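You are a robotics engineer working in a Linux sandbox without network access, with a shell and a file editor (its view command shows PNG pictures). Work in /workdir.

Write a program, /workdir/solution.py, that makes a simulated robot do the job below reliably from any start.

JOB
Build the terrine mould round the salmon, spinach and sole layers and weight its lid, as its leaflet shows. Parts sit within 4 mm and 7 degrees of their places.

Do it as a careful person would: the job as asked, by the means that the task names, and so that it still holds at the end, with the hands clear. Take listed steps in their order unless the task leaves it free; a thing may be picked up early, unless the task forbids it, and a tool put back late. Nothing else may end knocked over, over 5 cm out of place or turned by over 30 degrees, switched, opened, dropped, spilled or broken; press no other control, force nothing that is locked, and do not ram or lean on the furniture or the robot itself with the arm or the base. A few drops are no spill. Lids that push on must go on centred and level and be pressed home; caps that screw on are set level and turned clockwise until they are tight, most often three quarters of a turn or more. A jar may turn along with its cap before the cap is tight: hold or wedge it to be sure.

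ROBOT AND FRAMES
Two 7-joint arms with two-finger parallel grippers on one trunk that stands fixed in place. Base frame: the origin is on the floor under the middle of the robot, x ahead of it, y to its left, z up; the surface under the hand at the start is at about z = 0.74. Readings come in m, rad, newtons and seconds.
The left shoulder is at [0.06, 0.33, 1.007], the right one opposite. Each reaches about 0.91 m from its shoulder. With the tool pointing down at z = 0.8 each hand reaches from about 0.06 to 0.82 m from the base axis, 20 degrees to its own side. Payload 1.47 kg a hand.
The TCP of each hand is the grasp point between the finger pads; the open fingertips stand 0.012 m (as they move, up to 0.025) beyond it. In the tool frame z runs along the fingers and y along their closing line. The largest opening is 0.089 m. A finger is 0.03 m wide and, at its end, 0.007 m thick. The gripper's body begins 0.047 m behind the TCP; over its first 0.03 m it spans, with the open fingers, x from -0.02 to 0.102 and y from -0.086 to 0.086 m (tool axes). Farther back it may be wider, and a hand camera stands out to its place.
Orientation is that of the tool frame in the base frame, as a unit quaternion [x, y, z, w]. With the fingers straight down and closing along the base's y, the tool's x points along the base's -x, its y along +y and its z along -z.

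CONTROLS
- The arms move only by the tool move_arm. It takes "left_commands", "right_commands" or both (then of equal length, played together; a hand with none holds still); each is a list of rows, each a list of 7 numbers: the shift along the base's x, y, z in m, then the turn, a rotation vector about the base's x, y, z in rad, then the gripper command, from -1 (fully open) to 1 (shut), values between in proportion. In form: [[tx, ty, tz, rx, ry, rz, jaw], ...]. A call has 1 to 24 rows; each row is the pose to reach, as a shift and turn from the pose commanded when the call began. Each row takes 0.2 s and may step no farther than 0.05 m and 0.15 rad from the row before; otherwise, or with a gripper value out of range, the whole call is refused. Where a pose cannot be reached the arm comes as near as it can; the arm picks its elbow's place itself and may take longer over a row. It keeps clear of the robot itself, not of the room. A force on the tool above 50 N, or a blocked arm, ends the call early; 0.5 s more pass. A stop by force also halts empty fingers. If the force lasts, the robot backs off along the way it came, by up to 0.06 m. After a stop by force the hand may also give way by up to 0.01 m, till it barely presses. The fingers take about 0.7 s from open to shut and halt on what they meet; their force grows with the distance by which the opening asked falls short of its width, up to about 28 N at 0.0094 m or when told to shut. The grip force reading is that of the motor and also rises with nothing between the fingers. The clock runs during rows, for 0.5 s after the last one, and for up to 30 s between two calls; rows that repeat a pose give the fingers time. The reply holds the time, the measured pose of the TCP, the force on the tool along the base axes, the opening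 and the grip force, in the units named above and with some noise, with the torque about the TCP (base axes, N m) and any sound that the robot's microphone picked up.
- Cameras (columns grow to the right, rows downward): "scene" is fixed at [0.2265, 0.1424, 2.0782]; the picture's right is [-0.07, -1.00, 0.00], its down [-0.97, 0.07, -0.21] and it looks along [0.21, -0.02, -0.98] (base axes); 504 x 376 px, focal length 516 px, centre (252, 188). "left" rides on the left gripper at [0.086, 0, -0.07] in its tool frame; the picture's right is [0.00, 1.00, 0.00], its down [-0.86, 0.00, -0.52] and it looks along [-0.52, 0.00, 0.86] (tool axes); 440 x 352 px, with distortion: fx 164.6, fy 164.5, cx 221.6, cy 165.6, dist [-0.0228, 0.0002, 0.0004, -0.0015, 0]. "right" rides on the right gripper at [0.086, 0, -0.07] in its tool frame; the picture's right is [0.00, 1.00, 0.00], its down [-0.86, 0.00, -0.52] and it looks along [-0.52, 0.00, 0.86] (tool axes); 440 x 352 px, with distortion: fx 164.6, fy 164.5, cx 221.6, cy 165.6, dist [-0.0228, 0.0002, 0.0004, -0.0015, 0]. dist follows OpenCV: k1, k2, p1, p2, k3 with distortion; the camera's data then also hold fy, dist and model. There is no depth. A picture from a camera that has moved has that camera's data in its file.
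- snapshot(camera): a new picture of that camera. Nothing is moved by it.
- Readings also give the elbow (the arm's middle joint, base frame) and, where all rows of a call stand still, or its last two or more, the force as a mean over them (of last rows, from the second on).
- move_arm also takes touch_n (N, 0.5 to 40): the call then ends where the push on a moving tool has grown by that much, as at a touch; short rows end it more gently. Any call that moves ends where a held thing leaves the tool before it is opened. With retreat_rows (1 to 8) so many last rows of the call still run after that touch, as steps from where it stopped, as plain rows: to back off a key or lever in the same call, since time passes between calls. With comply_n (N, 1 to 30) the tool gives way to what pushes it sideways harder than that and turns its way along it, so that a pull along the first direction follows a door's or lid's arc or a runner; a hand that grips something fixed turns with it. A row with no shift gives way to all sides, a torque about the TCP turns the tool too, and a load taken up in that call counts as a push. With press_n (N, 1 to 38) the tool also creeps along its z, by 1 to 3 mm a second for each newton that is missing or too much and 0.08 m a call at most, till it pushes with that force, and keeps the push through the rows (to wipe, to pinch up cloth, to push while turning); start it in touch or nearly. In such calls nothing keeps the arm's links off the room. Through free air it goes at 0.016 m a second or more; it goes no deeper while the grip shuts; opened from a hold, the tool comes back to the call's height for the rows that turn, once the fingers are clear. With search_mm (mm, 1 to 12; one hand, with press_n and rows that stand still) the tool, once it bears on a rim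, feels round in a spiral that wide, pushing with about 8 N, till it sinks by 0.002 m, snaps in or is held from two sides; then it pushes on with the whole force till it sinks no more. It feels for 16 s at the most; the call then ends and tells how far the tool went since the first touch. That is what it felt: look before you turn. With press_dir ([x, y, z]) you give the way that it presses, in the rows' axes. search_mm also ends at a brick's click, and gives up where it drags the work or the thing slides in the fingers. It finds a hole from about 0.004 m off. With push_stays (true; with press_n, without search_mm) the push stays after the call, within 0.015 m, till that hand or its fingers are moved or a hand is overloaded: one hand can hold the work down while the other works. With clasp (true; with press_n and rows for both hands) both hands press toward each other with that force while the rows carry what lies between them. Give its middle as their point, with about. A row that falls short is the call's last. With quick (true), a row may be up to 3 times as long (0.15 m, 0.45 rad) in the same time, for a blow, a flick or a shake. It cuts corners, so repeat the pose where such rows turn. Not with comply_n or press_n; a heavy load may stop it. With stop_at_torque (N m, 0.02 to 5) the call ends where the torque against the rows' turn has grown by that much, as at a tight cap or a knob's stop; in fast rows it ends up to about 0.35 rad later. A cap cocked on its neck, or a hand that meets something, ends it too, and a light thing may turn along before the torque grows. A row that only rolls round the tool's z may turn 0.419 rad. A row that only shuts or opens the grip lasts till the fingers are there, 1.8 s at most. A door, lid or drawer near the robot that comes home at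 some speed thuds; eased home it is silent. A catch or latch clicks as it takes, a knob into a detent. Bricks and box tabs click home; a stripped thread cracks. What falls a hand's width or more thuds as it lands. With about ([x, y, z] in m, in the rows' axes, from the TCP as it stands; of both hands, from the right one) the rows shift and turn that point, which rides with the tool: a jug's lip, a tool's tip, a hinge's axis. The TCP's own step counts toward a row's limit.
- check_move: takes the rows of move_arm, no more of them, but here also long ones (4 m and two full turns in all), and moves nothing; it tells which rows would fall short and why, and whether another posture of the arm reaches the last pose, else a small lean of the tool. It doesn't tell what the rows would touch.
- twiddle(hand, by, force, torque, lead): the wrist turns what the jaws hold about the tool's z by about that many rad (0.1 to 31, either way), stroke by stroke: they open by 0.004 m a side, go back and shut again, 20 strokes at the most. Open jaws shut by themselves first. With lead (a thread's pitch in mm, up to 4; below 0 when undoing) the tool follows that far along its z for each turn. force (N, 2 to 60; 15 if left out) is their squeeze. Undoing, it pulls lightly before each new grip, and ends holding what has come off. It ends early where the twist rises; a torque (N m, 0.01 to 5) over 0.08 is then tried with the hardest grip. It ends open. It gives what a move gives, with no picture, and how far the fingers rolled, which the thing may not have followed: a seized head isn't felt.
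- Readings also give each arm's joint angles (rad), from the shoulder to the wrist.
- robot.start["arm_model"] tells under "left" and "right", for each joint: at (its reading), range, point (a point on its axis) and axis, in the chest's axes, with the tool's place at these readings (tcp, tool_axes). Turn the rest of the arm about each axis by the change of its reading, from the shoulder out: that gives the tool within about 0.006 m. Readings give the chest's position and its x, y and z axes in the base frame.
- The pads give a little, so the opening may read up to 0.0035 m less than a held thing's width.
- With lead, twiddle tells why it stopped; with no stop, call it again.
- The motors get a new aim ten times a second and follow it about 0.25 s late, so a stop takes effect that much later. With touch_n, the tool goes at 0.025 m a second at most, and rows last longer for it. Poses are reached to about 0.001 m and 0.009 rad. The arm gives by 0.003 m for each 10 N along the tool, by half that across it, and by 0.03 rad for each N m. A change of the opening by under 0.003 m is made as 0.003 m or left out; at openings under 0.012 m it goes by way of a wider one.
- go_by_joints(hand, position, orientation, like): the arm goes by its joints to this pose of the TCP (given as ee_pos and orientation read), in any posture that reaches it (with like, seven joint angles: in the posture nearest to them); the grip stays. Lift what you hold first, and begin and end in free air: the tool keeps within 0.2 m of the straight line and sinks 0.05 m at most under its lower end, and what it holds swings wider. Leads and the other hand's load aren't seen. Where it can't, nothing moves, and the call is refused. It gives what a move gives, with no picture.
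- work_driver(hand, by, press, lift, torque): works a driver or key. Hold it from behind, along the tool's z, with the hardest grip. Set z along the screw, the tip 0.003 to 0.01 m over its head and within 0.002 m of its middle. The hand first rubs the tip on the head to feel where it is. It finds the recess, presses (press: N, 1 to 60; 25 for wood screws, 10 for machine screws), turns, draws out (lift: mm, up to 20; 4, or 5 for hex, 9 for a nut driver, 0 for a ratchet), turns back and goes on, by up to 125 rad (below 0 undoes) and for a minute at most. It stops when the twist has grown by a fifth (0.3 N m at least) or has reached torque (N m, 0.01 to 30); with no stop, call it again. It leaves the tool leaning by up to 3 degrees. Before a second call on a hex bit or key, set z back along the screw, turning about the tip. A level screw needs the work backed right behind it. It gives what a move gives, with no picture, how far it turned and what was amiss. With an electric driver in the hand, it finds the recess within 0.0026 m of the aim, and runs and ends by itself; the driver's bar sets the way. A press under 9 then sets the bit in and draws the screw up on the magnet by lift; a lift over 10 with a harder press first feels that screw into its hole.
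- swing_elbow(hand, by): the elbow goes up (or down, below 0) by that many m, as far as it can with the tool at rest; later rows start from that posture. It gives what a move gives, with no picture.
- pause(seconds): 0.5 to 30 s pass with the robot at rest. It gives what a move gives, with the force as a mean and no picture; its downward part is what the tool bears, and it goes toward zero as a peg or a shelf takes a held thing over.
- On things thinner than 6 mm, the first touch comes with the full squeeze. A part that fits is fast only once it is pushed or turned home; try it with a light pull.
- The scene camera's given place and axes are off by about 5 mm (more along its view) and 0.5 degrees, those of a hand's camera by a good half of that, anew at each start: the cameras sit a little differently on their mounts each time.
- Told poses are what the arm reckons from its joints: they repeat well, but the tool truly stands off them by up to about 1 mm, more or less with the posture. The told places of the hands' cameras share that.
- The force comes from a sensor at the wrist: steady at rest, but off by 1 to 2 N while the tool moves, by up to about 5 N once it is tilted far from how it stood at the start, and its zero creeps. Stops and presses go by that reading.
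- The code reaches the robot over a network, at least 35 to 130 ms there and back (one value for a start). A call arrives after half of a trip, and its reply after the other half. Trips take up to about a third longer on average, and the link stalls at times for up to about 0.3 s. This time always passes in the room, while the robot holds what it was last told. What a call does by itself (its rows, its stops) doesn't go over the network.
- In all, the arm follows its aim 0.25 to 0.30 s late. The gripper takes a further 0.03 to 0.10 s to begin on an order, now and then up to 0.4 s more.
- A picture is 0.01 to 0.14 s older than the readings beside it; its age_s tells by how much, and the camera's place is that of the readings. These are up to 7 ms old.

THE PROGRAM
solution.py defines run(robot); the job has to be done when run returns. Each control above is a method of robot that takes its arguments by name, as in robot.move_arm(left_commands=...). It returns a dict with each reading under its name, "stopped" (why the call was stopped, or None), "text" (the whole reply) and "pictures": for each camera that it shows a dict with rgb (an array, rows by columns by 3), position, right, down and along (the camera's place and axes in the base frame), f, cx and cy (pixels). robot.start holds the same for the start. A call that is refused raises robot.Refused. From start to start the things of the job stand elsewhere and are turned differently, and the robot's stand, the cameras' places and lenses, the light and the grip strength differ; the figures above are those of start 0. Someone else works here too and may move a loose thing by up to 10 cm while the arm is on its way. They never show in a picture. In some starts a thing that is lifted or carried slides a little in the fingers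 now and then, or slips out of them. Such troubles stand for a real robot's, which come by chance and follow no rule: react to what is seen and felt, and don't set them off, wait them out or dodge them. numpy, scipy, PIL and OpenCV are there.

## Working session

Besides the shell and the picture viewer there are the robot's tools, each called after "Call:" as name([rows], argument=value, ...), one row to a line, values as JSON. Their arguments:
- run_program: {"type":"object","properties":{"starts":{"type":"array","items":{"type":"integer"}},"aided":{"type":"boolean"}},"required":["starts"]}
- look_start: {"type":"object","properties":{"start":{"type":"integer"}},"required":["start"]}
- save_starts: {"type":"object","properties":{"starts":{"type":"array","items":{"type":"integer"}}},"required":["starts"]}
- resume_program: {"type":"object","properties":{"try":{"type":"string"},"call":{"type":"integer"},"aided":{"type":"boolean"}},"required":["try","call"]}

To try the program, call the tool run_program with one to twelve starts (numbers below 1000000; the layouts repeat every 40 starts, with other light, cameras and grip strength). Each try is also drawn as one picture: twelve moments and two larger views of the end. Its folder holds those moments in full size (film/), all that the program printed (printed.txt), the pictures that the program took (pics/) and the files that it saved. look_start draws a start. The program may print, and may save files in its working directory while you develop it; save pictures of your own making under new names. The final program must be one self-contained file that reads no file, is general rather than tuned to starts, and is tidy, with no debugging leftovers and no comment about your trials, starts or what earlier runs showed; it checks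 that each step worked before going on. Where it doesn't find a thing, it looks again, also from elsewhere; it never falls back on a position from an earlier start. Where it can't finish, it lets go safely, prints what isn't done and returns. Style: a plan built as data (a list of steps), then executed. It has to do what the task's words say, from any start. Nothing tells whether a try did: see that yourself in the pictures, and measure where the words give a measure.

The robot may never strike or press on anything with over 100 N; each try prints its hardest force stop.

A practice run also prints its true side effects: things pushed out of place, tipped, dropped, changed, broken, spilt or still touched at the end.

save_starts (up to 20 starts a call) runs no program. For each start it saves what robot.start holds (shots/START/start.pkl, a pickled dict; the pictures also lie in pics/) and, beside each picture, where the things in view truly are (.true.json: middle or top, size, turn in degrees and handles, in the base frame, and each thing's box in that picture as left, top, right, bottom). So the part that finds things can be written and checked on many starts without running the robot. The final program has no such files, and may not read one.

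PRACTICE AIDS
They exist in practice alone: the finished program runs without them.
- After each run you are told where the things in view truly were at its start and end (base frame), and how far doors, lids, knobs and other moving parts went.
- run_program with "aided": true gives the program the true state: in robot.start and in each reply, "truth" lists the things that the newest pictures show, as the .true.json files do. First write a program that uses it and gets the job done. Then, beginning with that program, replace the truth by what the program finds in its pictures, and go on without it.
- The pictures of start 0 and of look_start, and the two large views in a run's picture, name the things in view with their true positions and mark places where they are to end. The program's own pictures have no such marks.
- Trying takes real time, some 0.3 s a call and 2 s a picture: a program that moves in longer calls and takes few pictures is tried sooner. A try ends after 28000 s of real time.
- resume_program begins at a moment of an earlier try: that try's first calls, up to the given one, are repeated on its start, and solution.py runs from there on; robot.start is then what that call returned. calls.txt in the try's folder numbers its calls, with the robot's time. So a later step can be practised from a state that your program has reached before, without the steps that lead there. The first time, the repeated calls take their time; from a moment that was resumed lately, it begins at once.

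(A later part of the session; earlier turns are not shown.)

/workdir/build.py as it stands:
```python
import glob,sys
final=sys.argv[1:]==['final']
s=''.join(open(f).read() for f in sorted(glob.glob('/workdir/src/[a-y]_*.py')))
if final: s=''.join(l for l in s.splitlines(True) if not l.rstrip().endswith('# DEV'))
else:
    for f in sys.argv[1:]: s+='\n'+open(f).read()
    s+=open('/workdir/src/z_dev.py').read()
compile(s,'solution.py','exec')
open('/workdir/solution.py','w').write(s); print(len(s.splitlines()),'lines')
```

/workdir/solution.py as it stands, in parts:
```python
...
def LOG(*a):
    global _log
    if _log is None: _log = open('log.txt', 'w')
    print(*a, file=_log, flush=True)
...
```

```bash
cd /workdir && cat x_over.py; ls runs | tail -22; for s in 251 243 248 253; do echo == $s; grep -E "TROUBLE|DROP|CHOOSE|locate|settled|INSPECT|seat|entry" runs/043_start$s/log.txt | cut -c1-170 | tail -n +11 | head -70; done
```

```text
_carry = Job.carry
_state = {}
def carry2(self, thing, grip, goal):
    if not _state:
        rng = _state['rng'] = np.random.default_rng(int(abs(self.base.pose[0, 3]) * 1e4))
        _state['todo'] = [END_WALL, CLAMP, LID, WEIGHT] + [[SPINACH], [SOLE], [LONG_WALL], [LONG_WALL], []][rng.integers(5)]
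        _state['skip'] = {k: rng.integers(2) for k in (END_WALL, CLAMP, WEIGHT, LONG_WALL)}
    rng = _state['rng']
    if thing.kind in _state['todo'] and sum(t.place is not None for t in self.every(thing.kind)) >= _state['skip'].get(thing.kind, 0):
        _state['todo'].remove(thing.kind); arm = grip.arm
        load = hand(arm.opening) + thing.kind.shape.at(inverse(grip.tool))
        height = max(self.clear_height(load, arm.pose, goal, [thing]), goal[2, 3], arm.pose[2, 3] + 25)
        arm.lift(20, 7); arm.rise(height)
        start, top = arm.aimed, raised(goal, height - goal[2, 3])
        d = np.linalg.norm((top - start)[:2, 3]); left = rng.uniform(5, 110 if thing.kind in (END_WALL, CLAMP, WEIGHT) else 60)
        s = max(1 - left / d, 0.1)
        turn = wrapped(heading(top) - heading(start))
        at = lambda s: level(*((start - top)[:3, 3] * (1 - s))) @ level(*top[:3, 3], -turn * (1 - s)) @ level(*-top[:3, 3]) @ top
        arm.move(at(s), 30)
        arm.asked = min(arm.opening + 14, WIDEST)
        with contextlib.suppress(Trouble):
            arm.play([at(min(s + k * 6 / d, 1)) for k in (1, 2, 3, 4)])
        LOG('INJECTED', thing.kind.name, round(left)); print('INJECTED', thing.kind.name)
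        raise Trouble('dev drop')
    _carry(self, thing, grip, goal)
Job.carry = carry2
040_start246
040_start247
040_start248
040_start249
041_start245
041_start249
042_start250
042_start251
042_start252
042_start253
042_start254
042_start255
042_start256
042_start257
042_start258
042_start259
043_start240
043_start243
043_start246
043_start248
043_start251
043_start253
== 251
CHOOSE salmon layer [ 569.2 -374.   744.1] [ 0.  0. 18.] right cost 0.1 tilt 0 depth 14.5 room 13 0 lean 0.0 at [ 0.  0. 17.]
entry 0 (0, 0) None height 2.6
seat True height -0.0
INSPECT salmon layer 0.87 [-0.1 -0.2  0.1  0.4]  0.0 1.33/1.09
CHOOSE spinach layer [ 647.2 -371.9  744.1] [ 0.  0. 35.] right cost 4.1 tilt 0 depth 14.5 room 13 0 lean 0.0 at [ 0.  0. 17.]
TROUBLE the spinach layer is not where it was
locate spinach layer [ 614.4 -354.5  756.8] tilt 0 87 0.55
CHOOSE spinach layer [ 614.5 -354.5  748.3] [ 0.  0. 35.] right cost 3.4 tilt 5 depth 14.5 room 13 0 lean 0.0 at [ 0.  0. 17.]
entry 0 (0, 0) None height 2.5
seat True height 0.5
INSPECT spinach layer 0.78 [1.3 0.2 0.3 1.5]  0.0 1.31/0.96
CHOOSE sole layer [ 490.5 -374.8  744.4] [ 0.  0. 52.] right cost 0.0 tilt 0 depth 14.5 room 13 0 lean 0.0 at [ 0.  0. 17.]
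entry 0 (0, 0) None height 3.4
seat True height -0.2
INSPECT sole layer 0.65 [ 0.6 -0.7 -0.1  4.3]  0.0 1.17/0.53
CHOOSE long wall [617.8 114.5 747.3] [ 0.  29.1  8. ] left cost 1.1 tilt 0 depth 17 room 20.0 0.0 lean 0.0 at [ 0.  0. 74.]
TROUBLE the left arm was stopped: stopped in row 4 (left hand): the held thing left the tool; the commanded pose is now the measured one
locate long wall [617.6 114.3 785. ] tilt 0 90 0.52
CHOOSE long wall [617.7 114.3 748. ] [ 0.  29.1  8. ] left cost 1.1 tilt 0 depth 17 room 20.0 0.0 lean 0.0 at [ 0.  0. 74.]
entry 61 (0, 0) False height 15.8
entry 10 (0, 0) None height 6.8
seat False height 5.6
INSPECT long wall 0.73 [-0.3  0.1  0.4  6.3] top -0.3 0.0 1.15/0.69
CHOOSE long wall [569.8 114.5 747.3] [  0.  -29.1   8. ] right cost 1.1 tilt 0 depth 17 room 20.0 0.0 lean 0.0 at [ 0.  0. 74.]
TROUBLE dev drop
locate long wall [625.3 -29.8 765.9] tilt 84 107 0.54
CHOOSE long wall [590.2 -40.8 762.2] [  0.  -29.1   8. ] left cost 10.7 tilt 15 depth 6 room 14 0.0 lean 0.0 at [45.  2. 37.]
CHOOSE long wall [590.2 -40.8 762.2] [  0.  -29.1   8. ] right cost 3.5 tilt 0 depth 17 room 20.0 0.0 lean 0.0 at [ 0.  0. 74.]
entry 61 (0, 0) True height 40.8
entry 61 (0, 0) True height 42.8
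entry 61 (0.7, 0) True height 39.7
entry 61 (-0.7, 0) True height 38.9
entry 61 (0, 0.7) True height 47.3
entry 61 (0, -0.7) True height 42.6
entry 61 (1.5, 0) True height 42.1
entry 61 (-1.5, 0) True height 41.9
entry 61 (0, 1.4) True height 42.4
entry 61 (0, -1.4) True height 38.6
TROUBLE the long wall does not go in
locate long wall [628.2 -49.4 781.8] tilt 3 99 0.51
locate long wall [ 352.9 -427.   776.9] tilt 2 -179 0.2
locate long wall [ 424.1 -452.1  753.6] tilt 92 -1 0.18
settled 748.0 7.6
CHOOSE long wall [628.2 -49.4 748. ] [  0.  -29.1   8. ] right cost 1.1 tilt 0 depth 17 room 20.0 0.0 lean 0.0 at [ 0.  0. 74.]
TROUBLE the right arm was stopped: stopped in row 4 (right hand): the held thing left the tool; the commanded pose is now the measured one
locate long wall [627.9 -49.3 781.9] tilt 3 99 0.54
settled 748.0 7.2
CHOOSE long wall [627.9 -49.3 748. ] [  0.  -29.1   8. ] right cost 1.1 tilt 0 depth 17 room 20.0 0.0 lean 0.0 at [ 0.  0. 74.]
entry 61 (0, 0) False height 16.1
entry 10 (0, 0) None height 7.6
seat True height 6.3
INSPECT long wall 0.69 [0.4 0.1 0.3 9.6] top -0.2 -1.0 0.81/0.71
INSPECT long wall 0.51 [-0.6  0.6  0.2 10.4] top -0.2 -9.0 0.91/0.85
CHOOSE end wall [521.9 159.6 747.2] [-74.5   0.    8. ] right cost 1.1 tilt 0 depth 23 room 20.0 0.0 lean 0.0 at [ 0.  0. 74.]
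entry 74 (0, 0) None height 70.0
seat False height 12.4
INSPECT end wall 0.94 [0.  0.2 0.4 1.9]  0.0 1.20/0.80
CHOOSE end wall [521.8  69.6 747.5] [74.5  0.   8. ] left cost 1.1 tilt 0 depth 23 room 20.0 0.0 lean 0.0 at [ 0.  0. 74.]
TROUBLE dev drop
locate end wall [482.5 -28.9 747.5] tilt 91 -174 0.63
CHOOSE end wall [486.4 -65.7 748.5] [74.5  0.   8. ] left cost 15.5 tilt 5 depth 3.6 room 9 0.0 lean 0.0 at [-28.   2.  37.]
CHOOSE end wall [486.4 -65.7 748.5] [74.5  0.   8. ] right cost 5.8 tilt -10 depth 23 room 20.0 0.0 lean 0.0 at [ 0.  0. 74.]
TROUBLE the end wall is not in the fingers
locate end wall [483.6 -64.8 748.7] tilt 87 -178 0.53
CHOOSE end wall [ 484.8 -101.7  747.1] [74.5  0.   8. ] left cost 8.2 tilt 0 depth 7 room 9 0.0 lean 0.0 at [-20.   2.  37.]
CHOOSE end wall [ 484.8 -101.7  747.1] [74.5  0.   8. ] right cost 26.0 tilt 10 depth 15 room 20.0 0.0 lean 0.0 at [14.  0. 74.]
TROUBLE the left arm was stopped: stopped in row 1 (left hand): the force on the tool passed its limit at 50 N (the readings are from after the stop); the commanded pose 
locate end wall [482.9  -2.9 742.5] tilt 90 -177 0.51
locate end wall [482.3  -3.  746.9] tilt 92 -178 0.5
locate end wall [483.   -3.7 743.5] tilt 90 1 0.54
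== 243
CHOOSE salmon layer [ 481.  -156.5  744.2] [ 0.  0. 18.] left cost 0.1 tilt 0 depth 14.5 room 13 0 lean 0.0 at [ 0.  0. 17.]
entry 0 (0, 0) None height 3.6
seat True height -0.2
INSPECT salmon layer 0.75 [-0.1 -0.1  0.4  1.9]  0.0 1.31/0.81
CHOOSE spinach layer [ 559.4 -161.3  744.3] [ 0.  0. 35.] right cost 0.0 tilt 0 depth 14.5 room 13 0 lean 0.0 at [ 0.  0. 17.]
entry 0 (0, 0) None height 3.1
seat True height 0.0
INSPECT spinach layer 0.75 [ 0.3 -0.8  0.1  3. ]  -7.0 1.27/1.19
CHOOSE sole layer [ 401.6 -151.3  744.6] [ 0.  0. 52.] left cost 0.4 tilt 0 depth 14.5 room 13 0 lean 0.0 at [ 0.  0. 17.]
TROUBLE dev drop
locate sole layer [531.4  74.4 800. ] tilt 0 90 0.63
CHOOSE sole layer [531.5  74.4 791.5] [ 0.  0. 52.] left cost 0.1 tilt 0 depth 14.5 room 13 0 lean 0.0 at [ 0.  0. 17.]
entry 0 (0, 0) None height 3.0
seat True height -1.5
INSPECT sole layer 0.66 [-0.  -0.1 -0.3  3.8]  0.0 1.20/0.42
CHOOSE long wall [518.7 314.2 747.5] [ 0.  29.1  8. ] left cost 1.1 tilt 0 depth 17 room 20.0 0.0 lean 0.0 at [ 0.  0. 74.]
entry 61 (0, 0) False height 16.2
entry 10 (0, 0) None height 7.3
seat True height 7.4
INSPECT long wall 0.79 [-0.4  0.8 -0.1 11.6] top -0.0 0.0 0.75/0.57
CHOOSE long wall [566.7 314.2 747.7] [  0.  -29.1   8. ] left cost 1.1 tilt 0 depth 17 room 20.0 0.0 lean 0.0 at [ 0.  0. 74.]
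entry 61 (0, 0) False height 16.2
entry 10 (0, 0) None height 6.8
seat False height 6.4
INSPECT long wall 0.66 [-0.1 -0.  -0.2  5.8] top -0.2 0.0 1.14/0.79
INSPECT long wall 0.69 [-0.3  1.5 -0.  19.8] top 0.0 0.0 1.04/0.52
CHOOSE end wall [470.6 359.2 747.2] [-74.5   0.    8. ] left cost 1.0 tilt 0 depth 23 room 20.0 0.0 lean 0.0 at [ 0.  0. 74.]
entry 74 (0, 0) None height 70.2
seat False height 12.1
INSPECT end wall 0.96 [-0.5  0.7 -0.6  4.8]  0.0 1.02/0.76
CHOOSE end wall [470.7 269.2 747.6] [74.5  0.   8. ] left cost 1.1 tilt 0 depth 23 room 20.0 0.0 lean 0.0 at [ 0.  0. 74.]
TROUBLE dev drop
locate end wall [467.1 175.9 747.5] tilt 90 -180 0.63
CHOOSE end wall [467.5 138.9 748. ] [74.5  0.   8. ] left cost 15.0 tilt 10 depth 3.6 room 9 0.0 lean 0.0 at [-20.   2.  37.]
CHOOSE end wall [467.5 138.9 748. ] [74.5  0.   8. ] right cost 8.8 tilt -5 depth 15 room 10 0.0 lean 0.0 at [ 0.  0. 74.]
entry 74 (0, 0) True height 74.0
entry 74 (0, 0) True height 74.1
entry 74 (0.7, 0) True height 74.1
entry 74 (-0.7, 0) True height 73.9
entry 74 (0, 0.7) True height 74.2
entry 74 (0, -0.7) True height 74.0
entry 74 (1.5, 0) None height 70.4
seat True height 17.5
TROUBLE the end wall sticks
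locate end wall [373.5 147.7 759.8] tilt 90 59 0.43
CHOOSE end wall [341.7 166.5 759.8] [74.5  0.   8. ] right cost 1.4 tilt 0 depth 12 room 9 0.0 lean 0.0 at [ 0.  2. 37.]
CHOOSE end wall [341.7 166.5 759.8] [74.5  0.   8. ] left cost 1.1 tilt 0 depth 23 room 20.0 0.0 lean 0.0 at [ 0.  0. 74.]
TROUBLE the end wall is not where it was
locate end wall [461.1 177.2 781.4] tilt 10 -1 0.54
locate end wall [334.4 179.8 778.4] tilt 10 61 0.33
locate end wall [365.8 147.6 752.6] tilt 95 -121 0.38
settled 748.0 8.6
CHOOSE end wall [461.1 177.2 748. ] [74.5  0.   8. ] left cost 1.1 tilt 0 depth 23 room 20.0 0.0 lean 0.0 at [ 0.  0. 74.]
entry 74 (0, 0) True height 74.5
entry 74 (0, 0) True height 74.7
entry 74 (0.7, 0) None height 70.5
seat True height 68.4
TROUBLE the end wall sticks
locate end wall [372.4 148.1 759.7] tilt 89 59 0.39
locate end wall [328.8 182.6 776.9] tilt 1 61 0.21
locate end wall [458.7 176.8 781.3] tilt 3 2 0.4
CHOOSE end wall [340.6 167.  759.2] [74.5  0.   8. ] right cost 1.3 tilt 0 depth 12 room 9 0.0 lean 0.0 at [ 0.  2. 37.]
CHOOSE end wall [340.6 167.  759.2] [74.5  0.   8. ] left cost 1.1 tilt 0 depth 23 room 20.0 0.0 lean 0.0 at [ 0.  0. 74.]
TROUBLE the end wall is not where it was
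locate end wall [461.  177.3 781.2] tilt 10 0 0.56
settled 748.0 8.9
CHOOSE end wall [461.  177.3 748. ] [74.5  0.   8. ] left cost 1.1 tilt 0 depth 23 room 20.0 0.0 lean 0.0 at [ 0.  0. 74.]
entry 74 (0, 0) None height 70.3
seat True height 62.1
TROUBLE the end wall sticks
== 248
CHOOSE salmon layer [ 559.1 -275.2  744.7] [ 0.  0. 18.] right cost 0.1 tilt 0 depth 14.5 room 13 0 lean 0.0 at [ 0.  0. 17.]
entry 0 (0, 0) None height 4.0
seat True height 0.4
INSPECT salmon layer 0.86 [-0.1  0.4  0.4  0.6]  0.0 1.32/0.95
CHOOSE spinach layer [ 637.  -270.5  744.1] [ 0.  0. 35.] right cost 3.9 tilt -5 depth 14.5 room 13 0 lean 0.0 at [ 0.  0. 17.]
entry 0 (0, 0) None height 2.5
seat True height -0.3
INSPECT spinach layer 0.78 [ 1.7 -0.4  0.2  4.9]  0.0 1.17/0.84
CHOOSE spinach layer [619.9 -14.1 774.7] [ 0.  0. 35.] left cost 0.0 tilt 0 depth 14.5 room 13 0 lean 0.0 at [ 0.  0. 17.]
entry 0 (0, 0) None height 2.7
seat True height 1.8
INSPECT spinach layer 0.69 [0.  0.3 0.1 5.1]  0.0 1.54/0.79
CHOOSE sole layer [ 481.2 -279.6  744.8] [ 0.  0. 52.] right cost 0.0 tilt 0 depth 14.5 room 13 0 lean 0.0 at [ 0.  0. 17.]
entry 0 (0, 0) None height 3.4
seat True height 0.2
INSPECT sole layer 0.59 [ 0.3 -0.9 -0.3  4. ]  0.0 0.86/0.60
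CHOOSE long wall [649.4 251.2 748.4] [ 0.  29.1  8. ] left cost 1.0 tilt 0 depth 17 room 20.0 0.0 lean 0.0 at [ 0.  0. 74.]
entry 61 (0, 0) False height 16.3
entry 10 (0, 0) None height 6.3
seat False height 6.3
INSPECT long wall 0.7 [ 0.4 -0.1  0.3 10. ] top -0.6 0.0 1.06/0.79
CHOOSE long wall [697.3 253.3 748.5] [  0.  -29.1   8. ] left cost 1.3 tilt 0 depth 17 room 20.0 0.0 lean 0.0 at [ 0.  0. 74.]
entry 61 (0, 0) False height 15.4
entry 10 (0, 0) None height 6.6
seat False height 6.6
INSPECT long wall 0.78 [ 0.3  0.3 -0.1  7.8] top 0.5 0.0 1.17/0.82
INSPECT long wall 0.72 [ 0.3  0.3 -0.3 12.2] top -0.1 0.0 1.36/0.61
CHOOSE end wall [603.4 204.1 748.6] [74.5  0.   8. ] left cost 1.0 tilt 0 depth 23 room 20.0 0.0 lean 0.0 at [ 0.  0. 74.]
entry 74 (0, 0) None height 70.0
seat False height 12.4
INSPECT end wall 0.9 [-1.7 -0.3  0.8  5.8]  -2.0 0.94/0.42
CHOOSE end wall [599.4 294.  748. ] [-74.5   0.    8. ] left cost 1.2 tilt 5 depth 23 room 20.0 0.0 lean 0.0 at [ 0.  0. 74.]
TROUBLE dev drop
locate end wall [618.9  22.7 814.7] tilt 90 -2 0.32
locate end wall [818.   26.7 741.9] tilt 92 -3 0.52
locate end wall [817.9  27.4 741.3] tilt 89 177 0.52
CHOOSE end wall [816.1  -9.5 742.4] [-74.5   0.    8. ] left cost 21.7 tilt 25 depth 3.6 room 9 0.0 lean 0.0 at [20.  2. 37.]
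CHOOSE end wall [816.1  -9.5 742.4] [-74.5   0.    8. ] right cost 8.6 tilt 0 depth 15 room 10 0.0 lean 0.0 at [ 0.  0. 74.]
TROUBLE the hand met something beside the end wall
locate end wall [817.9  27.4 741.2] tilt 88 177 0.52
CHOOSE end wall [816.2  -9.6 742.4] [-74.5   0.    8. ] left cost 23.6 tilt -25 depth 3.6 room 9 0.0 lean 0.0 at [20.  2. 37.]
CHOOSE end wall [816.2  -9.6 742.4] [-74.5   0.    8. ] right cost 8.7 tilt 0 depth 15 room 10 0.0 lean 0.0 at [ 0.  0. 74.]
TROUBLE the end wall is not in the fingers
locate end wall [816.7  25.9 750.7] tilt 90 -2 0.55
locate end wall [821.5  24.4 741.8] tilt 92 -1 0.47
locate end wall [816.7  25.9 750.1] tilt 90 -1 0.58
CHOOSE end wall [817.7  62.8 750.5] [-74.5   0.    8. ] left cost 20.6 tilt -25 depth 3.6 room 9 0.0 lean 0.0 at [-20.   2.  37.]
CHOOSE end wall [817.7  62.8 750.5] [-74.5   0.    8. ] right cost 8.7 tilt 0 depth 15 room 10 0.0 lean 0.0 at [ 0.  0. 74.]
TROUBLE the end wall is not in the fingers
locate end wall [825.3  -0.2 750. ] tilt 90 0 0.54
CHOOSE end wall [825.2  36.8 750.2] [-74.5   0.    8. ] left cost 19.9 tilt 25 depth 12 room 9 0.0 lean 0.0 at [-28.   2.  37.]
CHOOSE end wall [825.2  36.8 750.2] [-74.5   0.    8. ] right cost 24.7 tilt 10 depth 15 room 20.0 0.0 lean 0.0 at [14.  0. 74.]
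TROUBLE the end wall is not in the fingers
locate end wall [837.3 -25.9 742. ] tilt 89 7 0.51
CHOOSE end wall [832.9  10.9 742.6] [-74.5   0.    8. ] left cost 34.7 tilt 50 depth 3.6 room 9 0.0 lean 0.0 at [-28.   2.  37.]
CHOOSE end wall [832.9  10.9 742.6] [-74.5   0.    8. ] right cost 4.4 tilt 10 depth 23 room 20.0 0.0 lean 0.0 at [ 0.  0. 74.]
TROUBLE the end wall is not in the fingers
locate end wall [850.8 -53.7 742. ] tilt 90 8 0.46
locate end wall [850.5 -53.5 742.6] tilt 90 9 0.49
locate end wall [851.1 -53.6 741.7] tilt 91 -172 0.5
CHOOSE end wall [845.8 -17.1 742.4] [-74.5   0.    8. ] right cost 22.6 tilt 30 depth 7 room 9 0.0 lean 0.0 at [-28.   2.  37.]
CHOOSE end wall [845.8 -17.1 742.4] [-74.5   0.    8. ] left cost 25.7 tilt 10 depth 15 room 20.0 0.0 lean 0.0 at [14.  0. 74.]
TROUBLE the end wall is not in the fingers
locate end wall [856.4 -22.9 742.3] tilt 90 5 0.52
CHOOSE end wall [853.1  13.9 742.3] [-74.5   0.    8. ] right cost 35.2 tilt 50 depth 3.6 room 9 0.0 lean 0.0 at [-28.   2.  37.]
CHOOSE end wall [853.1  13.9 742.3] [-74.5   0.    8. ] left cost 4.5 tilt 10 depth 23 room 20.0 0.0 lean 0.0 at [ 0.  0. 74.]
TROUBLE the end wall is not in the fingers
locate end wall [864.6   8.1 742.1] tilt 89 0 0.42
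locate end wall [864.5   8.5 742.7] tilt 89 1 0.56
locate end wall [865.4   5.6 741.8] tilt 91 2 0.52
== 253
CHOOSE salmon layer [ 560.4 -271.   744.2] [ 0.  0. 18.] right cost 0.1 tilt 0 depth 14.5 room 13 0 lean 0.0 at [ 0.  0. 17.]
entry 0 (0, 0) None height 3.5
seat True height 0.2
INSPECT salmon layer 0.82 [0.1 0.2 0.6 2.1]  -1.0 1.43/1.00
CHOOSE spinach layer [ 638.2 -277.4  744.1] [ 0.  0. 35.] right cost 0.0 tilt 0 depth 14.5 room 13 0 lean 0.0 at [ 0.  0. 17.]
entry 0 (0, 0) None height 3.4
seat True height -0.5
INSPECT spinach layer 0.86 [-0.1 -0.1  0.4  1.7]  -1.0 1.50/0.84
CHOOSE sole layer [ 482.6 -264.   744.1] [ 0.  0. 52.] right cost 0.0 tilt 0 depth 14.5 room 13 0 lean 0.0 at [ 0.  0. 17.]
entry 0 (0, 0) None height 2.7
seat True height 1.1
INSPECT sole layer 0.75 [ 1.2  0.3 -0.3  6. ]  0.0 1.07/0.57
CHOOSE long wall [572.6 237.5 748.5] [ 0.  29.1  8. ] left cost 1.1 tilt 0 depth 17 room 20.0 0.0 lean 0.0 at [ 0.  0. 74.]
TROUBLE dev drop
locate long wall [587.1 -71.  795.1] tilt 6 89 0.5
CHOOSE long wall [619.4 248.3 748.5] [ 0.  29.1  8. ] left cost 1.1 tilt 0 depth 17 room 20.0 0.0 lean 0.0 at [ 0.  0. 74.]
entry 61 (0, 0) True height 84.5
entry 61 (0, 0) True height 84.8
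entry 61 (0.7, 0) True height 84.7
entry 61 (-0.7, 0) True height 84.6
entry 61 (0, 0.7) True height 40.7
TROUBLE the mould is not where it was
locate long wall [618.3 257.6 785.1] tilt 1 103 0.44
CHOOSE long wall [618.8 257.8 748.1] [ 0.  29.1  8. ] left cost 1.1 tilt 0 depth 17 room 20.0 0.0 lean 0.0 at [ 0.  0. 74.]
entry 61 (0, 0) True height 28.4
TROUBLE the mould is not where it was
locate long wall [619.4 249.6 784.9] tilt 0 103 0.52
locate long wall [ 720.2 -300.3  746.3] tilt 90 -95 0.17
locate long wall [ 597.2 -364.9  785.6] tilt 1 175 0.23
CHOOSE long wall [619.7 249.6 748. ] [ 0.  29.1  8. ] left cost 1.1 tilt 0 depth 17 room 20.0 0.0 lean 0.0 at [ 0.  0. 74.]
TROUBLE the mould is not where it was
locate long wall [562.3 134.  784.7] tilt 5 13 0.25
locate long wall [ 720.4 -300.8  746.4] tilt 90 85 0.19
locate long wall [ 590.6 -177.4  782.7] tilt 47 -6 0.2
TROUBLE the long wall was not found
locate long wall [565.8 134.6 785. ] tilt 5 13 0.23
locate long wall [ 388.9 -430.3  746.1] tilt 91 180 0.19
locate long wall [ 509.5 -355.   784.3] tilt 2 175 0.21
TROUBLE the long wall was not found
locate long wall [567.8 135.1 785.2] tilt 5 13 0.23
locate long wall [ 720.1 -299.5  746.5] tilt 90 85 0.18
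locate long wall [ 588.9 -171.6  776.9] tilt 47 -1 0.21
TROUBLE the long wall was not found
locate long wall [621.  240.9 784.9] tilt 0 103 0.53
CHOOSE long wall [621.1 241.  747.9] [ 0.  29.1  8. ] left cost 1.1 tilt 0 depth 17 room 20.0 0.0 lean 0.0 at [ 0.  0. 74.]
TROUBLE the left arm was stopped: stopped in row 4 (left hand): the held thing left the tool; the commanded pose is now the measured one
locate long wall [620.9 241.4 785.3] tilt 0 103 0.53
CHOOSE long wall [620.9 241.5 748.3] [ 0.  29.1  8. ] left cost 1.1 tilt 0 depth 17 room 20.0 0.0 lean 0.0 at [ 0.  0. 74.]
entry 61 (0, 0) True height 29.9
TROUBLE the mould is not where it was
locate long wall [621.1 241.8 785.2] tilt 0 103 0.54
locate long wall [ 378.7 -428.9  745.7] tilt 90 -180 0.2
locate long wall [ 405.7 -308.9  782.5] tilt 12 90 0.21
CHOOSE long wall [621.1 241.8 748.2] [ 0.  29.1  8. ] left cost 1.1 tilt 0 depth 17 room 20.0 0.0 lean 0.0 at [ 0.  0. 74.]
TROUBLE the mould is not where it was
```

```bash
cd /workdir && python3 build.py final && python3 lint.py 2>/dev/null; grep -c "LOG\|DEV" solution.py
```

```text
1290 lines
unused def run
attrs never read set()
long lines []
[]
0
```

Call:
run_program(starts=[260,261,262,263,264,265,266,267,268,269])

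```text
start 260: the program ran to its end; ended at 660 s after 402 calls; force stops 0; side effects: none; picture: runs/044_start260/film.png
truly, at the start (base frame, m): mould base middle [0.656, -0.023, 0.749], turned -91.0 degrees; long wall middle [0.663, 0.218, 0.785], turned -83.0 degrees; end wall middle [0.61, 0.257, 0.785], turned -83.0 degrees; wall clamp middle [0.51, 0.259, 0.761], turned -92.0 degrees; long wall middle [0.71, 0.223, 0.785], turned -83.0 degrees; end wall middle [0.62, 0.168, 0.785], turned -83.0 degrees; wall clamp middle [0.538, 0.114, 0.761], turned -35.0 degrees; salmon layer middle [0.656, -0.279, 0.752], turned -89.0 degrees; spinach layer middle [0.734, -0.277, 0.752], turned -89.0 degrees; sole layer middle [0.578, -0.28, 0.752], turned -89.0 degrees; press lid middle [0.508, -0.051, 0.759], turned -54.0 degrees; press weight middle [0.807, 0.157, 0.755], turned -28.0 degrees; press weight middle [0.792, 0.008, 0.755], turned 84.0 degrees; draining rack middle [0.639, 0.215, 0.75], turned -83.0 degrees; wire rack middle [0.556, 0.49, 0.755], turned -90.0 degrees; fillet tray middle [0.656, -0.279, 0.744], turned -89.0 degrees
truly, at the end (base frame, m): mould base middle [0.656, -0.023, 0.749], turned -91.0 degrees; long wall middle [0.627, -0.022, 0.785], turned 89.0 degrees; end wall middle [0.654, -0.098, 0.785], turned 179.0 degrees; wall clamp middle [0.657, 0.052, 0.817], turned 89.0 degrees; long wall middle [0.685, -0.023, 0.785], turned 89.0 degrees; end wall middle [0.658, 0.052, 0.785], turned 179.0 degrees; wall clamp middle [0.654, -0.097, 0.817], turned 88.0 degrees; press lid middle [0.656, -0.023, 0.827], turned 89.0 degrees; press weight middle [0.657, 0.014, 0.833], turned -112.0 degrees; press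 weight middle [0.655, -0.06, 0.833], turned 1.0 degrees; wire rack middle [0.556, 0.49, 0.755], turned -90.0 degrees; wood chip cup middle [0.524, 0.637, 0.75], turned -90.0 degrees; spirit burner middle [0.606, 0.637, 0.758], turned -90.0 degrees; drip plate middle [0.716, 0.495, 0.757], turned -90.0 degrees; fillet tray middle [0.656, -0.279, 0.744], turned -89.0 degrees; draining rack middle [0.639, 0.215, 0.75], turned -83.0 degrees
The mould is built.

start 261: the program ran to its end; ended at 738 s after 437 calls; force stops 0; side effects: none; picture: runs/044_start261/film.png
truly, at the start (base frame, m): mould base middle [0.68, 0.031, 0.749], turned -111.0 degrees; long wall middle [0.677, 0.269, 0.785], turned -94.0 degrees; end wall middle [0.633, 0.318, 0.785], turned -94.0 degrees; wall clamp middle [0.477, 0.37, 0.757], turned -178.0 degrees; long wall middle [0.725, 0.266, 0.785], turned -94.0 degrees; end wall middle [0.626, 0.228, 0.785], turned -94.0 degrees; wall clamp middle [0.503, 0.166, 0.757], turned 30.0 degrees; salmon layer middle [0.624, -0.228, 0.752], turned -91.0 degrees; spinach layer middle [0.702, -0.23, 0.752], turned -91.0 degrees; sole layer middle [0.546, -0.226, 0.752], turned -91.0 degrees; press lid middle [0.55, 0.039, 0.759], turned -87.0 degrees; press weight middle [0.829, 0.111, 0.755], turned -26.0 degrees; press weight middle [0.839, -0.053, 0.755], turned -11.0 degrees; wood chip cup middle [0.524, 0.687, 0.75], turned -90.0 degrees; fillet tray middle [0.624, -0.228, 0.744], turned -91.0 degrees; wire rack middle [0.556, 0.54, 0.755], turned -90.0 degrees
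truly, at the end (base frame, m): mould base middle [0.68, 0.031, 0.749], turned -111.0 degrees; long wall middle [0.707, 0.02, 0.785], turned -111.0 degrees; end wall middle [0.654, -0.04, 0.785], turned 159.0 degrees; wall clamp middle [0.707, 0.1, 0.817], turned -111.0 degrees; long wall middle [0.653, 0.041, 0.785], turned 69.0 degrees; end wall middle [0.707, 0.1, 0.785], turned 160.0 degrees; wall clamp middle [0.653, -0.039, 0.817], turned 69.0 degrees; press lid middle [0.68, 0.03, 0.827], turned 69.0 degrees; press weight middle [0.666, -0.005, 0.833], turned 28.0 degrees; press weight middle [0.693, 0.065, 0.833], turned 43.0 degrees; wire rack middle [0.556, 0.54, 0.755], turned -90.0 degrees; wood chip cup middle [0.524, 0.687, 0.75], turned -90.0 degrees; spirit burner middle [0.606, 0.687, 0.758], turned -90.0 degrees; draining rack middle [0.653, 0.271, 0.75], turned -94.0 degrees; fillet tray middle [0.624, -0.228, 0.744], turned -91.0 degrees; drip plate middle [0.716, 0.545, 0.757], turned -90.0 degrees
Once more: the spinach layer is not where it was
The mould is built.

start 262: the program ran to its end; ended at 836 s after 453 calls; force stops 0; side effects: none; picture: runs/044_start262/film.png
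truly, at the start (base frame, m): mould base middle [0.589, 0.016, 0.749], turned -91.0 degrees; long wall middle [0.57, 0.265, 0.785], turned -90.0 degrees; end wall middle [0.522, 0.31, 0.785], turned -90.0 degrees; wall clamp middle [0.407, 0.143, 0.757], turned -65.0 degrees; long wall middle [0.618, 0.265, 0.785], turned -90.0 degrees; end wall middle [0.522, 0.22, 0.785], turned -90.0 degrees; wall clamp middle [0.652, 0.408, 0.757], turned -172.0 degrees; salmon layer middle [0.558, -0.226, 0.752], turned -89.0 degrees; spinach layer middle [0.636, -0.226, 0.752], turned -89.0 degrees; sole layer middle [0.48, -0.227, 0.752], turned -89.0 degrees; press lid middle [0.476, 0.001, 0.759], turned -84.0 degrees; press weight middle [0.751, 0.079, 0.755], turned -162.0 degrees; press weight middle [0.751, -0.113, 0.755], turned 83.0 degrees; fillet tray middle [0.558, -0.226, 0.744], turned -89.0 degrees; draining rack middle [0.546, 0.265, 0.75], turned -90.0 degrees; wire rack middle [0.456, 0.54, 0.755], turned -90.0 degrees
truly, at the end (base frame, m): mould base middle [0.589, 0.016, 0.749], turned -91.0 degrees; long wall middle [0.56, 0.016, 0.785], turned 89.0 degrees; end wall middle [0.588, -0.059, 0.785], turned 179.0 degrees; wall clamp middle [0.588, -0.059, 0.817], turned 89.0 degrees; long wall middle [0.618, 0.015, 0.785], turned -91.0 degrees; end wall middle [0.591, 0.09, 0.785], turned 179.0 degrees; wall clamp middle [0.591, 0.09, 0.817], turned -91.0 degrees; press lid middle [0.591, 0.015, 0.827], turned -91.0 degrees; press weight middle [0.59, -0.022, 0.833], turned 115.0 degrees; press weight middle [0.591, 0.053, 0.833], turned -23.0 degrees; wire rack middle [0.456, 0.54, 0.755], turned -90.0 degrees; drip plate middle [0.616, 0.545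, 0.757], turned -90.0 degrees; spirit burner middle [0.506, 0.687, 0.758], turned -90.0 degrees; draining rack middle [0.546, 0.265, 0.75], turned -90.0 degrees; fillet tray middle [0.558, -0.226, 0.744], turned -89.0 degrees; press ram middle [0.611, -0.678, 0.789], turned -90.0 degrees
Once more: the left arm was stopped: stopped in row 3 (left hand): the held thing left the tool; the commanded pose is now the measured one
The mould is built.

start 263: the program ran to its end; ended at 652 s after 398 calls; force stops 0; side effects: none; picture: runs/044_start263/film.png
truly, at the start (base frame, m): mould base middle [0.527, 0.084, 0.749], turned 93.0 degrees; long wall middle [0.52, 0.315, 0.785], turned -90.0 degrees; end wall middle [0.472, 0.36, 0.785], turned -90.0 degrees; wall clamp middle [0.337, 0.19, 0.757], turned -103.0 degrees; long wall middle [0.568, 0.315, 0.785], turned -90.0 degrees; end wall middle [0.472, 0.27, 0.785], turned -90.0 degrees; wall clamp middle [0.325, 0.056, 0.757], turned -165.0 degrees; salmon layer middle [0.488, -0.135, 0.752], turned -89.0 degrees; spinach layer middle [0.566, -0.133, 0.752], turned -89.0 degrees; sole layer middle [0.41, -0.136, 0.752], turned -89.0 degrees; press lid middle [0.399, 0.071, 0.759], turned -106.0 degrees; press weight middle [0.635, 0.352, 0.755], turned -162.0 degrees; press weight middle [0.646, 0.141, 0.755], turned -88.0 degrees; fillet tray middle [0.488, -0.135, 0.744], turned -89.0 degrees; draining rack middle [0.496, 0.315, 0.75], turned -90.0 degrees
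truly, at the end (base frame, m): mould base middle [0.527, 0.084, 0.749], turned 93.0 degrees; long wall middle [0.498, 0.082, 0.785], turned 93.0 degrees; end wall middle [0.531, 0.01, 0.785], turned -176.0 degrees; wall clamp middle [0.524, 0.159, 0.817], turned -87.0 degrees; long wall middle [0.556, 0.086, 0.785], turned -86.0 degrees; end wall middle [0.523, 0.159, 0.785], turned -177.0 degrees; wall clamp middle [0.531, 0.01, 0.817], turned -87.0 degrees; press lid middle [0.529, 0.084, 0.827], turned -87.0 degrees; press weight middle [0.531, 0.046, 0.833], turned 141.0 degrees; press weight middle [0.527, 0.121, 0.833], turned -167.0 degrees; wire rack middle [0.406, 0.59, 0.755], turned -90.0 degrees; draining rack middle [0.496, 0.315, 0.75], turned -90.0 degrees; drip plate middle [0.566, 0.595, 0.757], turned -90.0 degrees; press ram middle [0.561, -0.628, 0.789], turned -90.0 degrees; strainer basket middle [0.681, -0.584, 0.781], turned -90.0 degrees; fillet tray middle [0.488, -0.135, 0.744], turned -89.0 degrees
The mould is built.

start 264: the program ran to its end; ended at 789 s after 459 calls; force stops 0; side effects: none; picture: runs/044_start264/film.png
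truly, at the start (base frame, m): mould base middle [0.644, 0.025, 0.749], turned -93.0 degrees; long wall middle [0.615, 0.274, 0.785], turned -91.0 degrees; end wall middle [0.568, 0.32, 0.785], turned -91.0 degrees; wall clamp middle [0.449, 0.361, 0.757], turned 148.0 degrees; long wall middle [0.663, 0.273, 0.785], turned -91.0 degrees; end wall middle [0.566, 0.23, 0.785], turned -91.0 degrees; wall clamp middle [0.432, 0.233, 0.757], turned 164.0 degrees; salmon layer middle [0.629, -0.195, 0.752], turned -94.0 degrees; spinach layer middle [0.707, -0.201, 0.752], turned -94.0 degrees; sole layer middle [0.551, -0.19, 0.752], turned -94.0 degrees; press lid middle [0.493, 0.056, 0.759], turned -124.0 degrees; press weight middle [0.781, 0.001, 0.755], turned 170.0 degrees; press weight middle [0.776, 0.132, 0.755], turned 74.0 degrees; wood chip cup middle [0.474, 0.687, 0.75], turned -90.0 degrees; wire rack middle [0.506, 0.54, 0.755], turned -90.0 degrees; spirit burner middle [0.556, 0.687, 0.758], turned -90.0 degrees
truly, at the end (base frame, m): mould base middle [0.644, 0.025, 0.749], turned -93.0 degrees; long wall middle [0.615, 0.027, 0.785], turned 87.0 degrees; end wall middle [0.641, -0.049, 0.785], turned 177.0 degrees; wall clamp middle [0.648, 0.1, 0.817], turned -93.0 degrees; long wall middle [0.673, 0.024, 0.785], turned 87.0 degrees; end wall middle [0.649, 0.099, 0.785], turned 177.0 degrees; wall clamp middle [0.64, -0.049, 0.817], turned -93.0 degrees; press lid middle [0.646, 0.026, 0.827], turned -93.0 degrees; press weight middle [0.648, 0.064, 0.833], turned -119.0 degrees; press weight middle [0.643, -0.012, 0.833], turned -19.0 degrees; wire rack middle [0.506, 0.54, 0.755], turned -90.0 degrees; wood chip cup middle [0.474, 0.687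, 0.75], turned -90.0 degrees; spirit burner middle [0.556, 0.687, 0.758], turned -90.0 degrees; draining rack middle [0.591, 0.275, 0.75], turned -91.0 degrees; drip plate middle [0.666, 0.545, 0.757], turned -90.0 degrees; press ram middle [0.661, -0.678, 0.789], turned -90.0 degrees
Once more: the spinach layer is not where it was
The mould is built.

start 265: the program ran to its end; ended at 680 s after 399 calls; force stops 0; side effects: none; picture: runs/044_start265/film.png
truly, at the start (base frame, m): mould base middle [0.643, -0.022, 0.749], turned -97.0 degrees; long wall middle [0.617, 0.243, 0.785], turned -101.0 degrees; end wall middle [0.579, 0.296, 0.785], turned -101.0 degrees; wall clamp middle [0.439, 0.139, 0.757], turned -155.0 degrees; long wall middle [0.664, 0.233, 0.785], turned -101.0 degrees; end wall middle [0.561, 0.208, 0.785], turned -101.0 degrees; wall clamp middle [0.508, 0.138, 0.761], turned 149.0 degrees; salmon layer middle [0.581, -0.243, 0.752], turned -89.0 degrees; spinach layer middle [0.659, -0.241, 0.752], turned -89.0 degrees; sole layer middle [0.503, -0.244, 0.752], turned -89.0 degrees; press lid middle [0.495, -0.008, 0.759], turned -91.0 degrees; press weight middle [0.75, 0.082, 0.755], turned -66.0 degrees; press weight middle [0.764, 0.001, 0.755], turned -30.0 degrees; fillet tray middle [0.581, -0.243, 0.744], turned -89.0 degrees; draining rack middle [0.593, 0.248, 0.75], turned -101.0 degrees
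truly, at the end (base frame, m): mould base middle [0.643, -0.022, 0.749], turned -97.0 degrees; long wall middle [0.615, -0.019, 0.785], turned 83.0 degrees; end wall middle [0.634, -0.097, 0.785], turned 173.0 degrees; wall clamp middle [0.635, -0.097, 0.817], turned -97.0 degrees; long wall middle [0.672, -0.026, 0.785], turned 83.0 degrees; end wall middle [0.653, 0.052, 0.785], turned 173.0 degrees; wall clamp middle [0.653, 0.052, 0.817], turned -97.0 degrees; press lid middle [0.644, -0.023, 0.827], turned -97.0 degrees; press weight middle [0.649, 0.014, 0.833], turned -178.0 degrees; press weight middle [0.64, -0.059, 0.833], turned -119.0 degrees; wire rack middle [0.506, 0.49, 0.755], turned -90.0 degrees; wood chip cup middle [0.474, 0.637, 0.75], turned -90.0 degrees; spirit burner middle [0.556, 0.637, 0.758], turned -90.0 degrees; drip plate middle [0.666, 0.495, 0.757], turned -90.0 degrees; fillet tray middle [0.581, -0.243, 0.744], turned -89.0 degrees; draining rack middle [0.593, 0.248, 0.75], turned -101.0 degrees
The mould is built.

start 266: the program ran to its end; ended at 693 s after 404 calls; force stops 0; side effects: none; picture: runs/044_start266/film.png
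truly, at the start (base frame, m): mould base middle [0.685, 0.031, 0.749], turned -90.0 degrees; long wall middle [0.655, 0.251, 0.785], turned -90.0 degrees; end wall middle [0.607, 0.296, 0.785], turned -90.0 degrees; wall clamp middle [0.485, 0.127, 0.757], turned -28.0 degrees; long wall middle [0.703, 0.251, 0.785], turned -90.0 degrees; end wall middle [0.607, 0.206, 0.785], turned -90.0 degrees; wall clamp middle [0.533, 0.404, 0.757], turned -55.0 degrees; salmon layer middle [0.671, -0.209, 0.752], turned -79.0 degrees; spinach layer middle [0.748, -0.194, 0.752], turned -79.0 degrees; sole layer middle [0.594, -0.223, 0.752], turned -79.0 degrees; press lid middle [0.552, -0.005, 0.759], turned -131.0 degrees; press weight middle [0.786, 0.193, 0.755], turned 11.0 degrees; press weight middle [0.803, 0.123, 0.755], turned -175.0 degrees; draining rack middle [0.631, 0.251, 0.75], turned -90.0 degrees; wire rack middle [0.556, 0.54, 0.755], turned -90.0 degrees; fillet tray middle [0.671, -0.209, 0.744], turned -79.0 degrees
truly, at the end (base frame, m): mould base middle [0.685, 0.031, 0.749], turned -90.0 degrees; long wall middle [0.655, 0.031, 0.785], turned 90.0 degrees; end wall middle [0.685, -0.044, 0.785], turned 180.0 degrees; wall clamp middle [0.684, -0.043, 0.817], turned 90.0 degrees; long wall middle [0.713, 0.031, 0.785], turned 90.0 degrees; end wall middle [0.684, 0.105, 0.785], turned 180.0 degrees; wall clamp middle [0.685, 0.106, 0.817], turned -90.0 degrees; press lid middle [0.684, 0.031, 0.827], turned 90.0 degrees; press weight middle [0.683, 0.068, 0.833], turned -71.0 degrees; press weight middle [0.684, -0.007, 0.833], turned 95.0 degrees; wire rack middle [0.556, 0.54, 0.755], turned -90.0 degrees; wood chip cup middle [0.524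, 0.687, 0.75], turned -90.0 degrees; spirit burner middle [0.606, 0.687, 0.758], turned -90.0 degrees; draining rack middle [0.631, 0.251, 0.75], turned -90.0 degrees; drip plate middle [0.716, 0.545, 0.757], turned -90.0 degrees
The mould is built.

start 267: the program ran to its end; ended at 1669 s after 859 calls; force stops 1, the hardest at 60 N; side effects: none; picture: runs/044_start267/film.png
truly, at the start (base frame, m): mould base middle [0.56, 0.065, 0.749], turned -90.0 degrees; long wall middle [0.52, 0.315, 0.785], turned -90.0 degrees; end wall middle [0.472, 0.36, 0.785], turned -90.0 degrees; wall clamp middle [0.37, 0.094, 0.757], turned 25.0 degrees; long wall middle [0.568, 0.315, 0.785], turned -90.0 degrees; end wall middle [0.472, 0.27, 0.785], turned -90.0 degrees; wall clamp middle [0.684, 0.268, 0.757], turned 44.0 degrees; salmon layer middle [0.523, -0.182, 0.752], turned -91.0 degrees; spinach layer middle [0.601, -0.184, 0.752], turned -91.0 degrees; sole layer middle [0.445, -0.181, 0.752], turned -91.0 degrees; press lid middle [0.454, 0.109, 0.759], turned -86.0 degrees; press weight middle [0.343, 0.213, 0.755], turned -49.0 degrees; press weight middle [0.695, -0.039, 0.755], turned 49.0 degrees; fillet tray middle [0.523, -0.182, 0.744], turned -91.0 degrees; draining rack middle [0.496, 0.315, 0.75], turned -90.0 degrees
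truly, at the end (base frame, m): mould base middle [0.56, 0.065, 0.749], turned -90.0 degrees; long wall middle [0.531, 0.065, 0.785], turned 90.0 degrees; wall clamp middle [0.553, 0.14, 0.822], turned 91.0 degrees; long wall middle [0.593, 0.066, 0.785], turned -90.0 degrees; end wall middle [0.56, -0.009, 0.785], turned -180.0 degrees; wall clamp middle [0.554, -0.01, 0.817], turned 90.0 degrees; spinach layer middle [0.566, 0.065, 0.783], turned -90.0 degrees; sole layer middle [0.568, 0.065, 0.8], turned -90.0 degrees; press lid middle [0.446, 0.102, 0.759], turned -86.0 degrees; press weight middle [0.343, 0.213, 0.755], turned -49.0 degrees; press weight middle [0.695, -0.039, 0.755], turned 49.0 degrees; wire rack middle [0.406, 0.59, 0.755], turned -90.0 degrees; draining rack middle [0.496, 0.315, 0.75], turned -90.0 degrees; drip plate middle [0.566, 0.595, 0.757], turned -90.0 degrees; press ram middle [0.561, -0.628, 0.789], turned -90.0 degrees; spirit burner middle [0.456, 0.737, 0.758], turned -90.0 degrees
Once more: the left arm was stopped: stopped in row 9 (left hand): the held thing left the tool; the commanded pose is now the measured one
Once more: the right arm was stopped: stopped in row 6 (right hand): the force on the tool passed its limit at 60 N (the readings are from after the stop); the commanded pose is now the measured one
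Once more: the clamp does not go in
Once more: the clamp is not seen in its place
Once more: the clamp is not seen in its place
Once more: the clamp does not go in
Stopped, as the clamp does not get to its place. Not done: clamp, lid, weight

start 268: the program ran to its end; ended at 711 s after 429 calls; force stops 0; side effects: none; picture: runs/044_start268/film.png
truly, at the start (base frame, m): mould base middle [0.518, 0.02, 0.749], turned -91.0 degrees; long wall middle [0.49, 0.249, 0.785], turned -89.0 degrees; end wall middle [0.442, 0.293, 0.785], turned -89.0 degrees; wall clamp middle [0.628, 0.277, 0.757], turned -78.0 degrees; long wall middle [0.538, 0.25, 0.785], turned -89.0 degrees; end wall middle [0.443, 0.203, 0.785], turned -89.0 degrees; wall clamp middle [0.341, 0.227, 0.757], turned 173.0 degrees; salmon layer middle [0.467, -0.211, 0.752], turned -81.0 degrees; spinach layer middle [0.544, -0.199, 0.752], turned -81.0 degrees; sole layer middle [0.39, -0.222, 0.752], turned -81.0 degrees; press lid middle [0.382, 0.007, 0.759], turned -122.0 degrees; press weight middle [0.691, 0.064, 0.755], turned 73.0 degrees; press weight middle [0.674, -0.021, 0.755], turned -36.0 degrees; fillet tray middle [0.467, -0.211, 0.744], turned -81.0 degrees; draining rack middle [0.466, 0.249, 0.75], turned -89.0 degrees; wire rack middle [0.406, 0.54, 0.755], turned -90.0 degrees
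truly, at the end (base frame, m): mould base middle [0.518, 0.02, 0.749], turned -91.0 degrees; long wall middle [0.489, 0.02, 0.785], turned 89.0 degrees; end wall middle [0.518, -0.055, 0.785], turned 179.0 degrees; wall clamp middle [0.519, 0.095, 0.817], turned -91.0 degrees; long wall middle [0.547, 0.02, 0.785], turned -91.0 degrees; end wall middle [0.52, 0.095, 0.785], turned 179.0 degrees; wall clamp middle [0.517, -0.054, 0.817], turned -90.0 degrees; press lid middle [0.518, 0.021, 0.827], turned -90.0 degrees; press weight middle [0.518, -0.017, 0.833], turned 147.0 degrees; press weight middle [0.519, 0.058, 0.833], turned 31.0 degrees; wire rack middle [0.406, 0.54, 0.755], turned -90.0 degrees; drip plate middle [0.566, 0.545, 0.757], turned -90.0 degrees; draining rack middle [0.466, 0.249, 0.75], turned -89.0 degrees; fillet tray middle [0.467, -0.211, 0.744], turned -81.0 degrees; press ram middle [0.561, -0.678, 0.789], turned -90.0 degrees; strainer basket middle [0.681, -0.634, 0.781], turned -90.0 degrees
The mould is built.

start 269: the program ran to its end; ended at 834 s after 453 calls; force stops 0; side effects: none; picture: runs/044_start269/film.png
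truly, at the start (base frame, m): mould base middle [0.491, -0.092, 0.749], turned 93.0 degrees; long wall middle [0.559, 0.194, 0.785], turned -116.0 degrees; end wall middle [0.535, 0.255, 0.785], turned -116.0 degrees; wall clamp middle [0.365, 0.284, 0.757], turned 20.0 degrees; long wall middle [0.602, 0.173, 0.785], turned -116.0 degrees; end wall middle [0.496, 0.174, 0.785], turned -116.0 degrees; wall clamp middle [0.611, 0.035, 0.757], turned -79.0 degrees; salmon layer middle [0.486, -0.31, 0.752], turned -90.0 degrees; spinach layer middle [0.564, -0.31, 0.752], turned -90.0 degrees; sole layer middle [0.408, -0.31, 0.752], turned -90.0 degrees; press lid middle [0.354, 0.104, 0.759], turned 101.0 degrees; press weight middle [0.658, -0.308, 0.755], turned 174.0 degrees; press weight middle [0.598, -0.078, 0.755], turned 174.0 degrees; fillet tray middle [0.486, -0.31, 0.744], turned -90.0 degrees; draining rack middle [0.537, 0.204, 0.75], turned -116.0 degrees
truly, at the end (base frame, m): mould base middle [0.491, -0.092, 0.749], turned 93.0 degrees; long wall middle [0.462, -0.093, 0.785], turned 93.0 degrees; end wall middle [0.495, -0.166, 0.785], turned -177.0 degrees; wall clamp middle [0.495, -0.167, 0.817], turned 93.0 degrees; long wall middle [0.52, -0.09, 0.785], turned -87.0 degrees; end wall middle [0.488, -0.017, 0.785], turned -177.0 degrees; wall clamp middle [0.487, -0.017, 0.817], turned 93.0 degrees; press lid middle [0.492, -0.092, 0.827], turned 93.0 degrees; press weight middle [0.49, -0.055, 0.833], turned 42.0 degrees; press weight middle [0.494, -0.129, 0.833], turned -85.0 degrees; wire rack middle [0.406, 0.44, 0.755], turned -90.0 degrees; wood chip cup middle [0.374, 0.587, 0.75], turned -90.0 degrees; spirit burner middle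 [0.456, 0.587, 0.758], turned -90.0 degrees; drip plate middle [0.566, 0.445, 0.757], turned -90.0 degrees; fillet tray middle [0.486, -0.31, 0.744], turned -90.0 degrees; sardine tray middle [0.411, 0.723, 0.744], turned -90.0 degrees
Once more: the spinach layer is not where it was
Once more: the right arm was stopped: stopped in row 2 (right hand): the held thing left the tool; the commanded pose is now the measured one
The mould is built.
```

```bash
cd /workdir && cp -r src src_044 && cp solution.py /tmp/final_044.py && ls runs/044_start267 && ls runs/044_start267/pics | wc -l && grep -n -i "stop" runs/044_start267/calls.txt | head -20; head -5 runs/044_start267/calls.txt | cut -c1-250; cat replay.py
```

```text
calls.txt
film
film.png
pics
printed.txt
solution.py
450
1 2.0 s go_by_joints
2 3.5 s go_by_joints
3 3.6 s snapshot
4 5.2 s go_by_joints
5 5.3 s snapshot
from dev import *
import dev, os
def pic(d,n):
    f=glob.glob(f'/workdir/runs/{d}/pics/{n:03d}_*.png')[0]
    p=json.load(open(f[:-3]+'json')); p['rgb']=cv2.imread(f)[...,::-1].copy(); p['name']=f.split('_')[-1][:-4]; return p
def numbers(d): return sorted(int(os.path.basename(f)[:3]) for f in glob.glob(f'/workdir/runs/{d}/pics/*.png') if not os.path.basename(f).startswith('000'))
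class Rob:
    def __init__(s,d): s.start=pickle.load(open('/workdir/shots/0/start.pkl','rb')); s.d=d
def mkjob(d):
    job=Job(Rob(d)); arms={a.name:a for a in job.arms}; N=numbers(d)
    def views(ns):
        out=[]
        for n in ns:
            p=pic(d,n); a=arms[p['name']]; a.opening=88.8; out.append(View(p,a))
        return out
    job.views=views; job.queue=list(N)
    def take(k):
        ns=job.queue[:k]; del job.queue[:k]; return views(ns)
    job.survey=lambda: take(6); job.look_around=lambda *a: take(3)
    job.take_stock()
    return job
def load_state(d,f):
    job=Job(Rob(d)); arms={a.name:a for a in job.arms}
    T,M=pickle.load(open(f,'rb'))
    K={k.name:k for k in KN.values()}
    job.things=[Thing(K[n],p,pl) for n,p,pl in T]; job.base=job.things[0]
    for a,m in zip(job.arms,M): a.mount=m
    def views(ns):
        out=[]
        for n in ns:
            p=pic(d,n); a=arms[p['name']]; a.opening=88.8; out.append(View(p,a))
        return out
    job.views=views
    return job
def crop(v,shapes,spot,k=4,r=75,others=None):
    im=overlay(v,shapes,k=k,mask=False); c=(v.project(np.array(spot,float))*k).astype(int); R=r*k
    im=cv2.copyMakeBorder(im,R,R,R,R,0); return im[max(c[1],0):max(c[1],0)+2*R,max(c[0],0):max(c[0],0)+2*R]
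```

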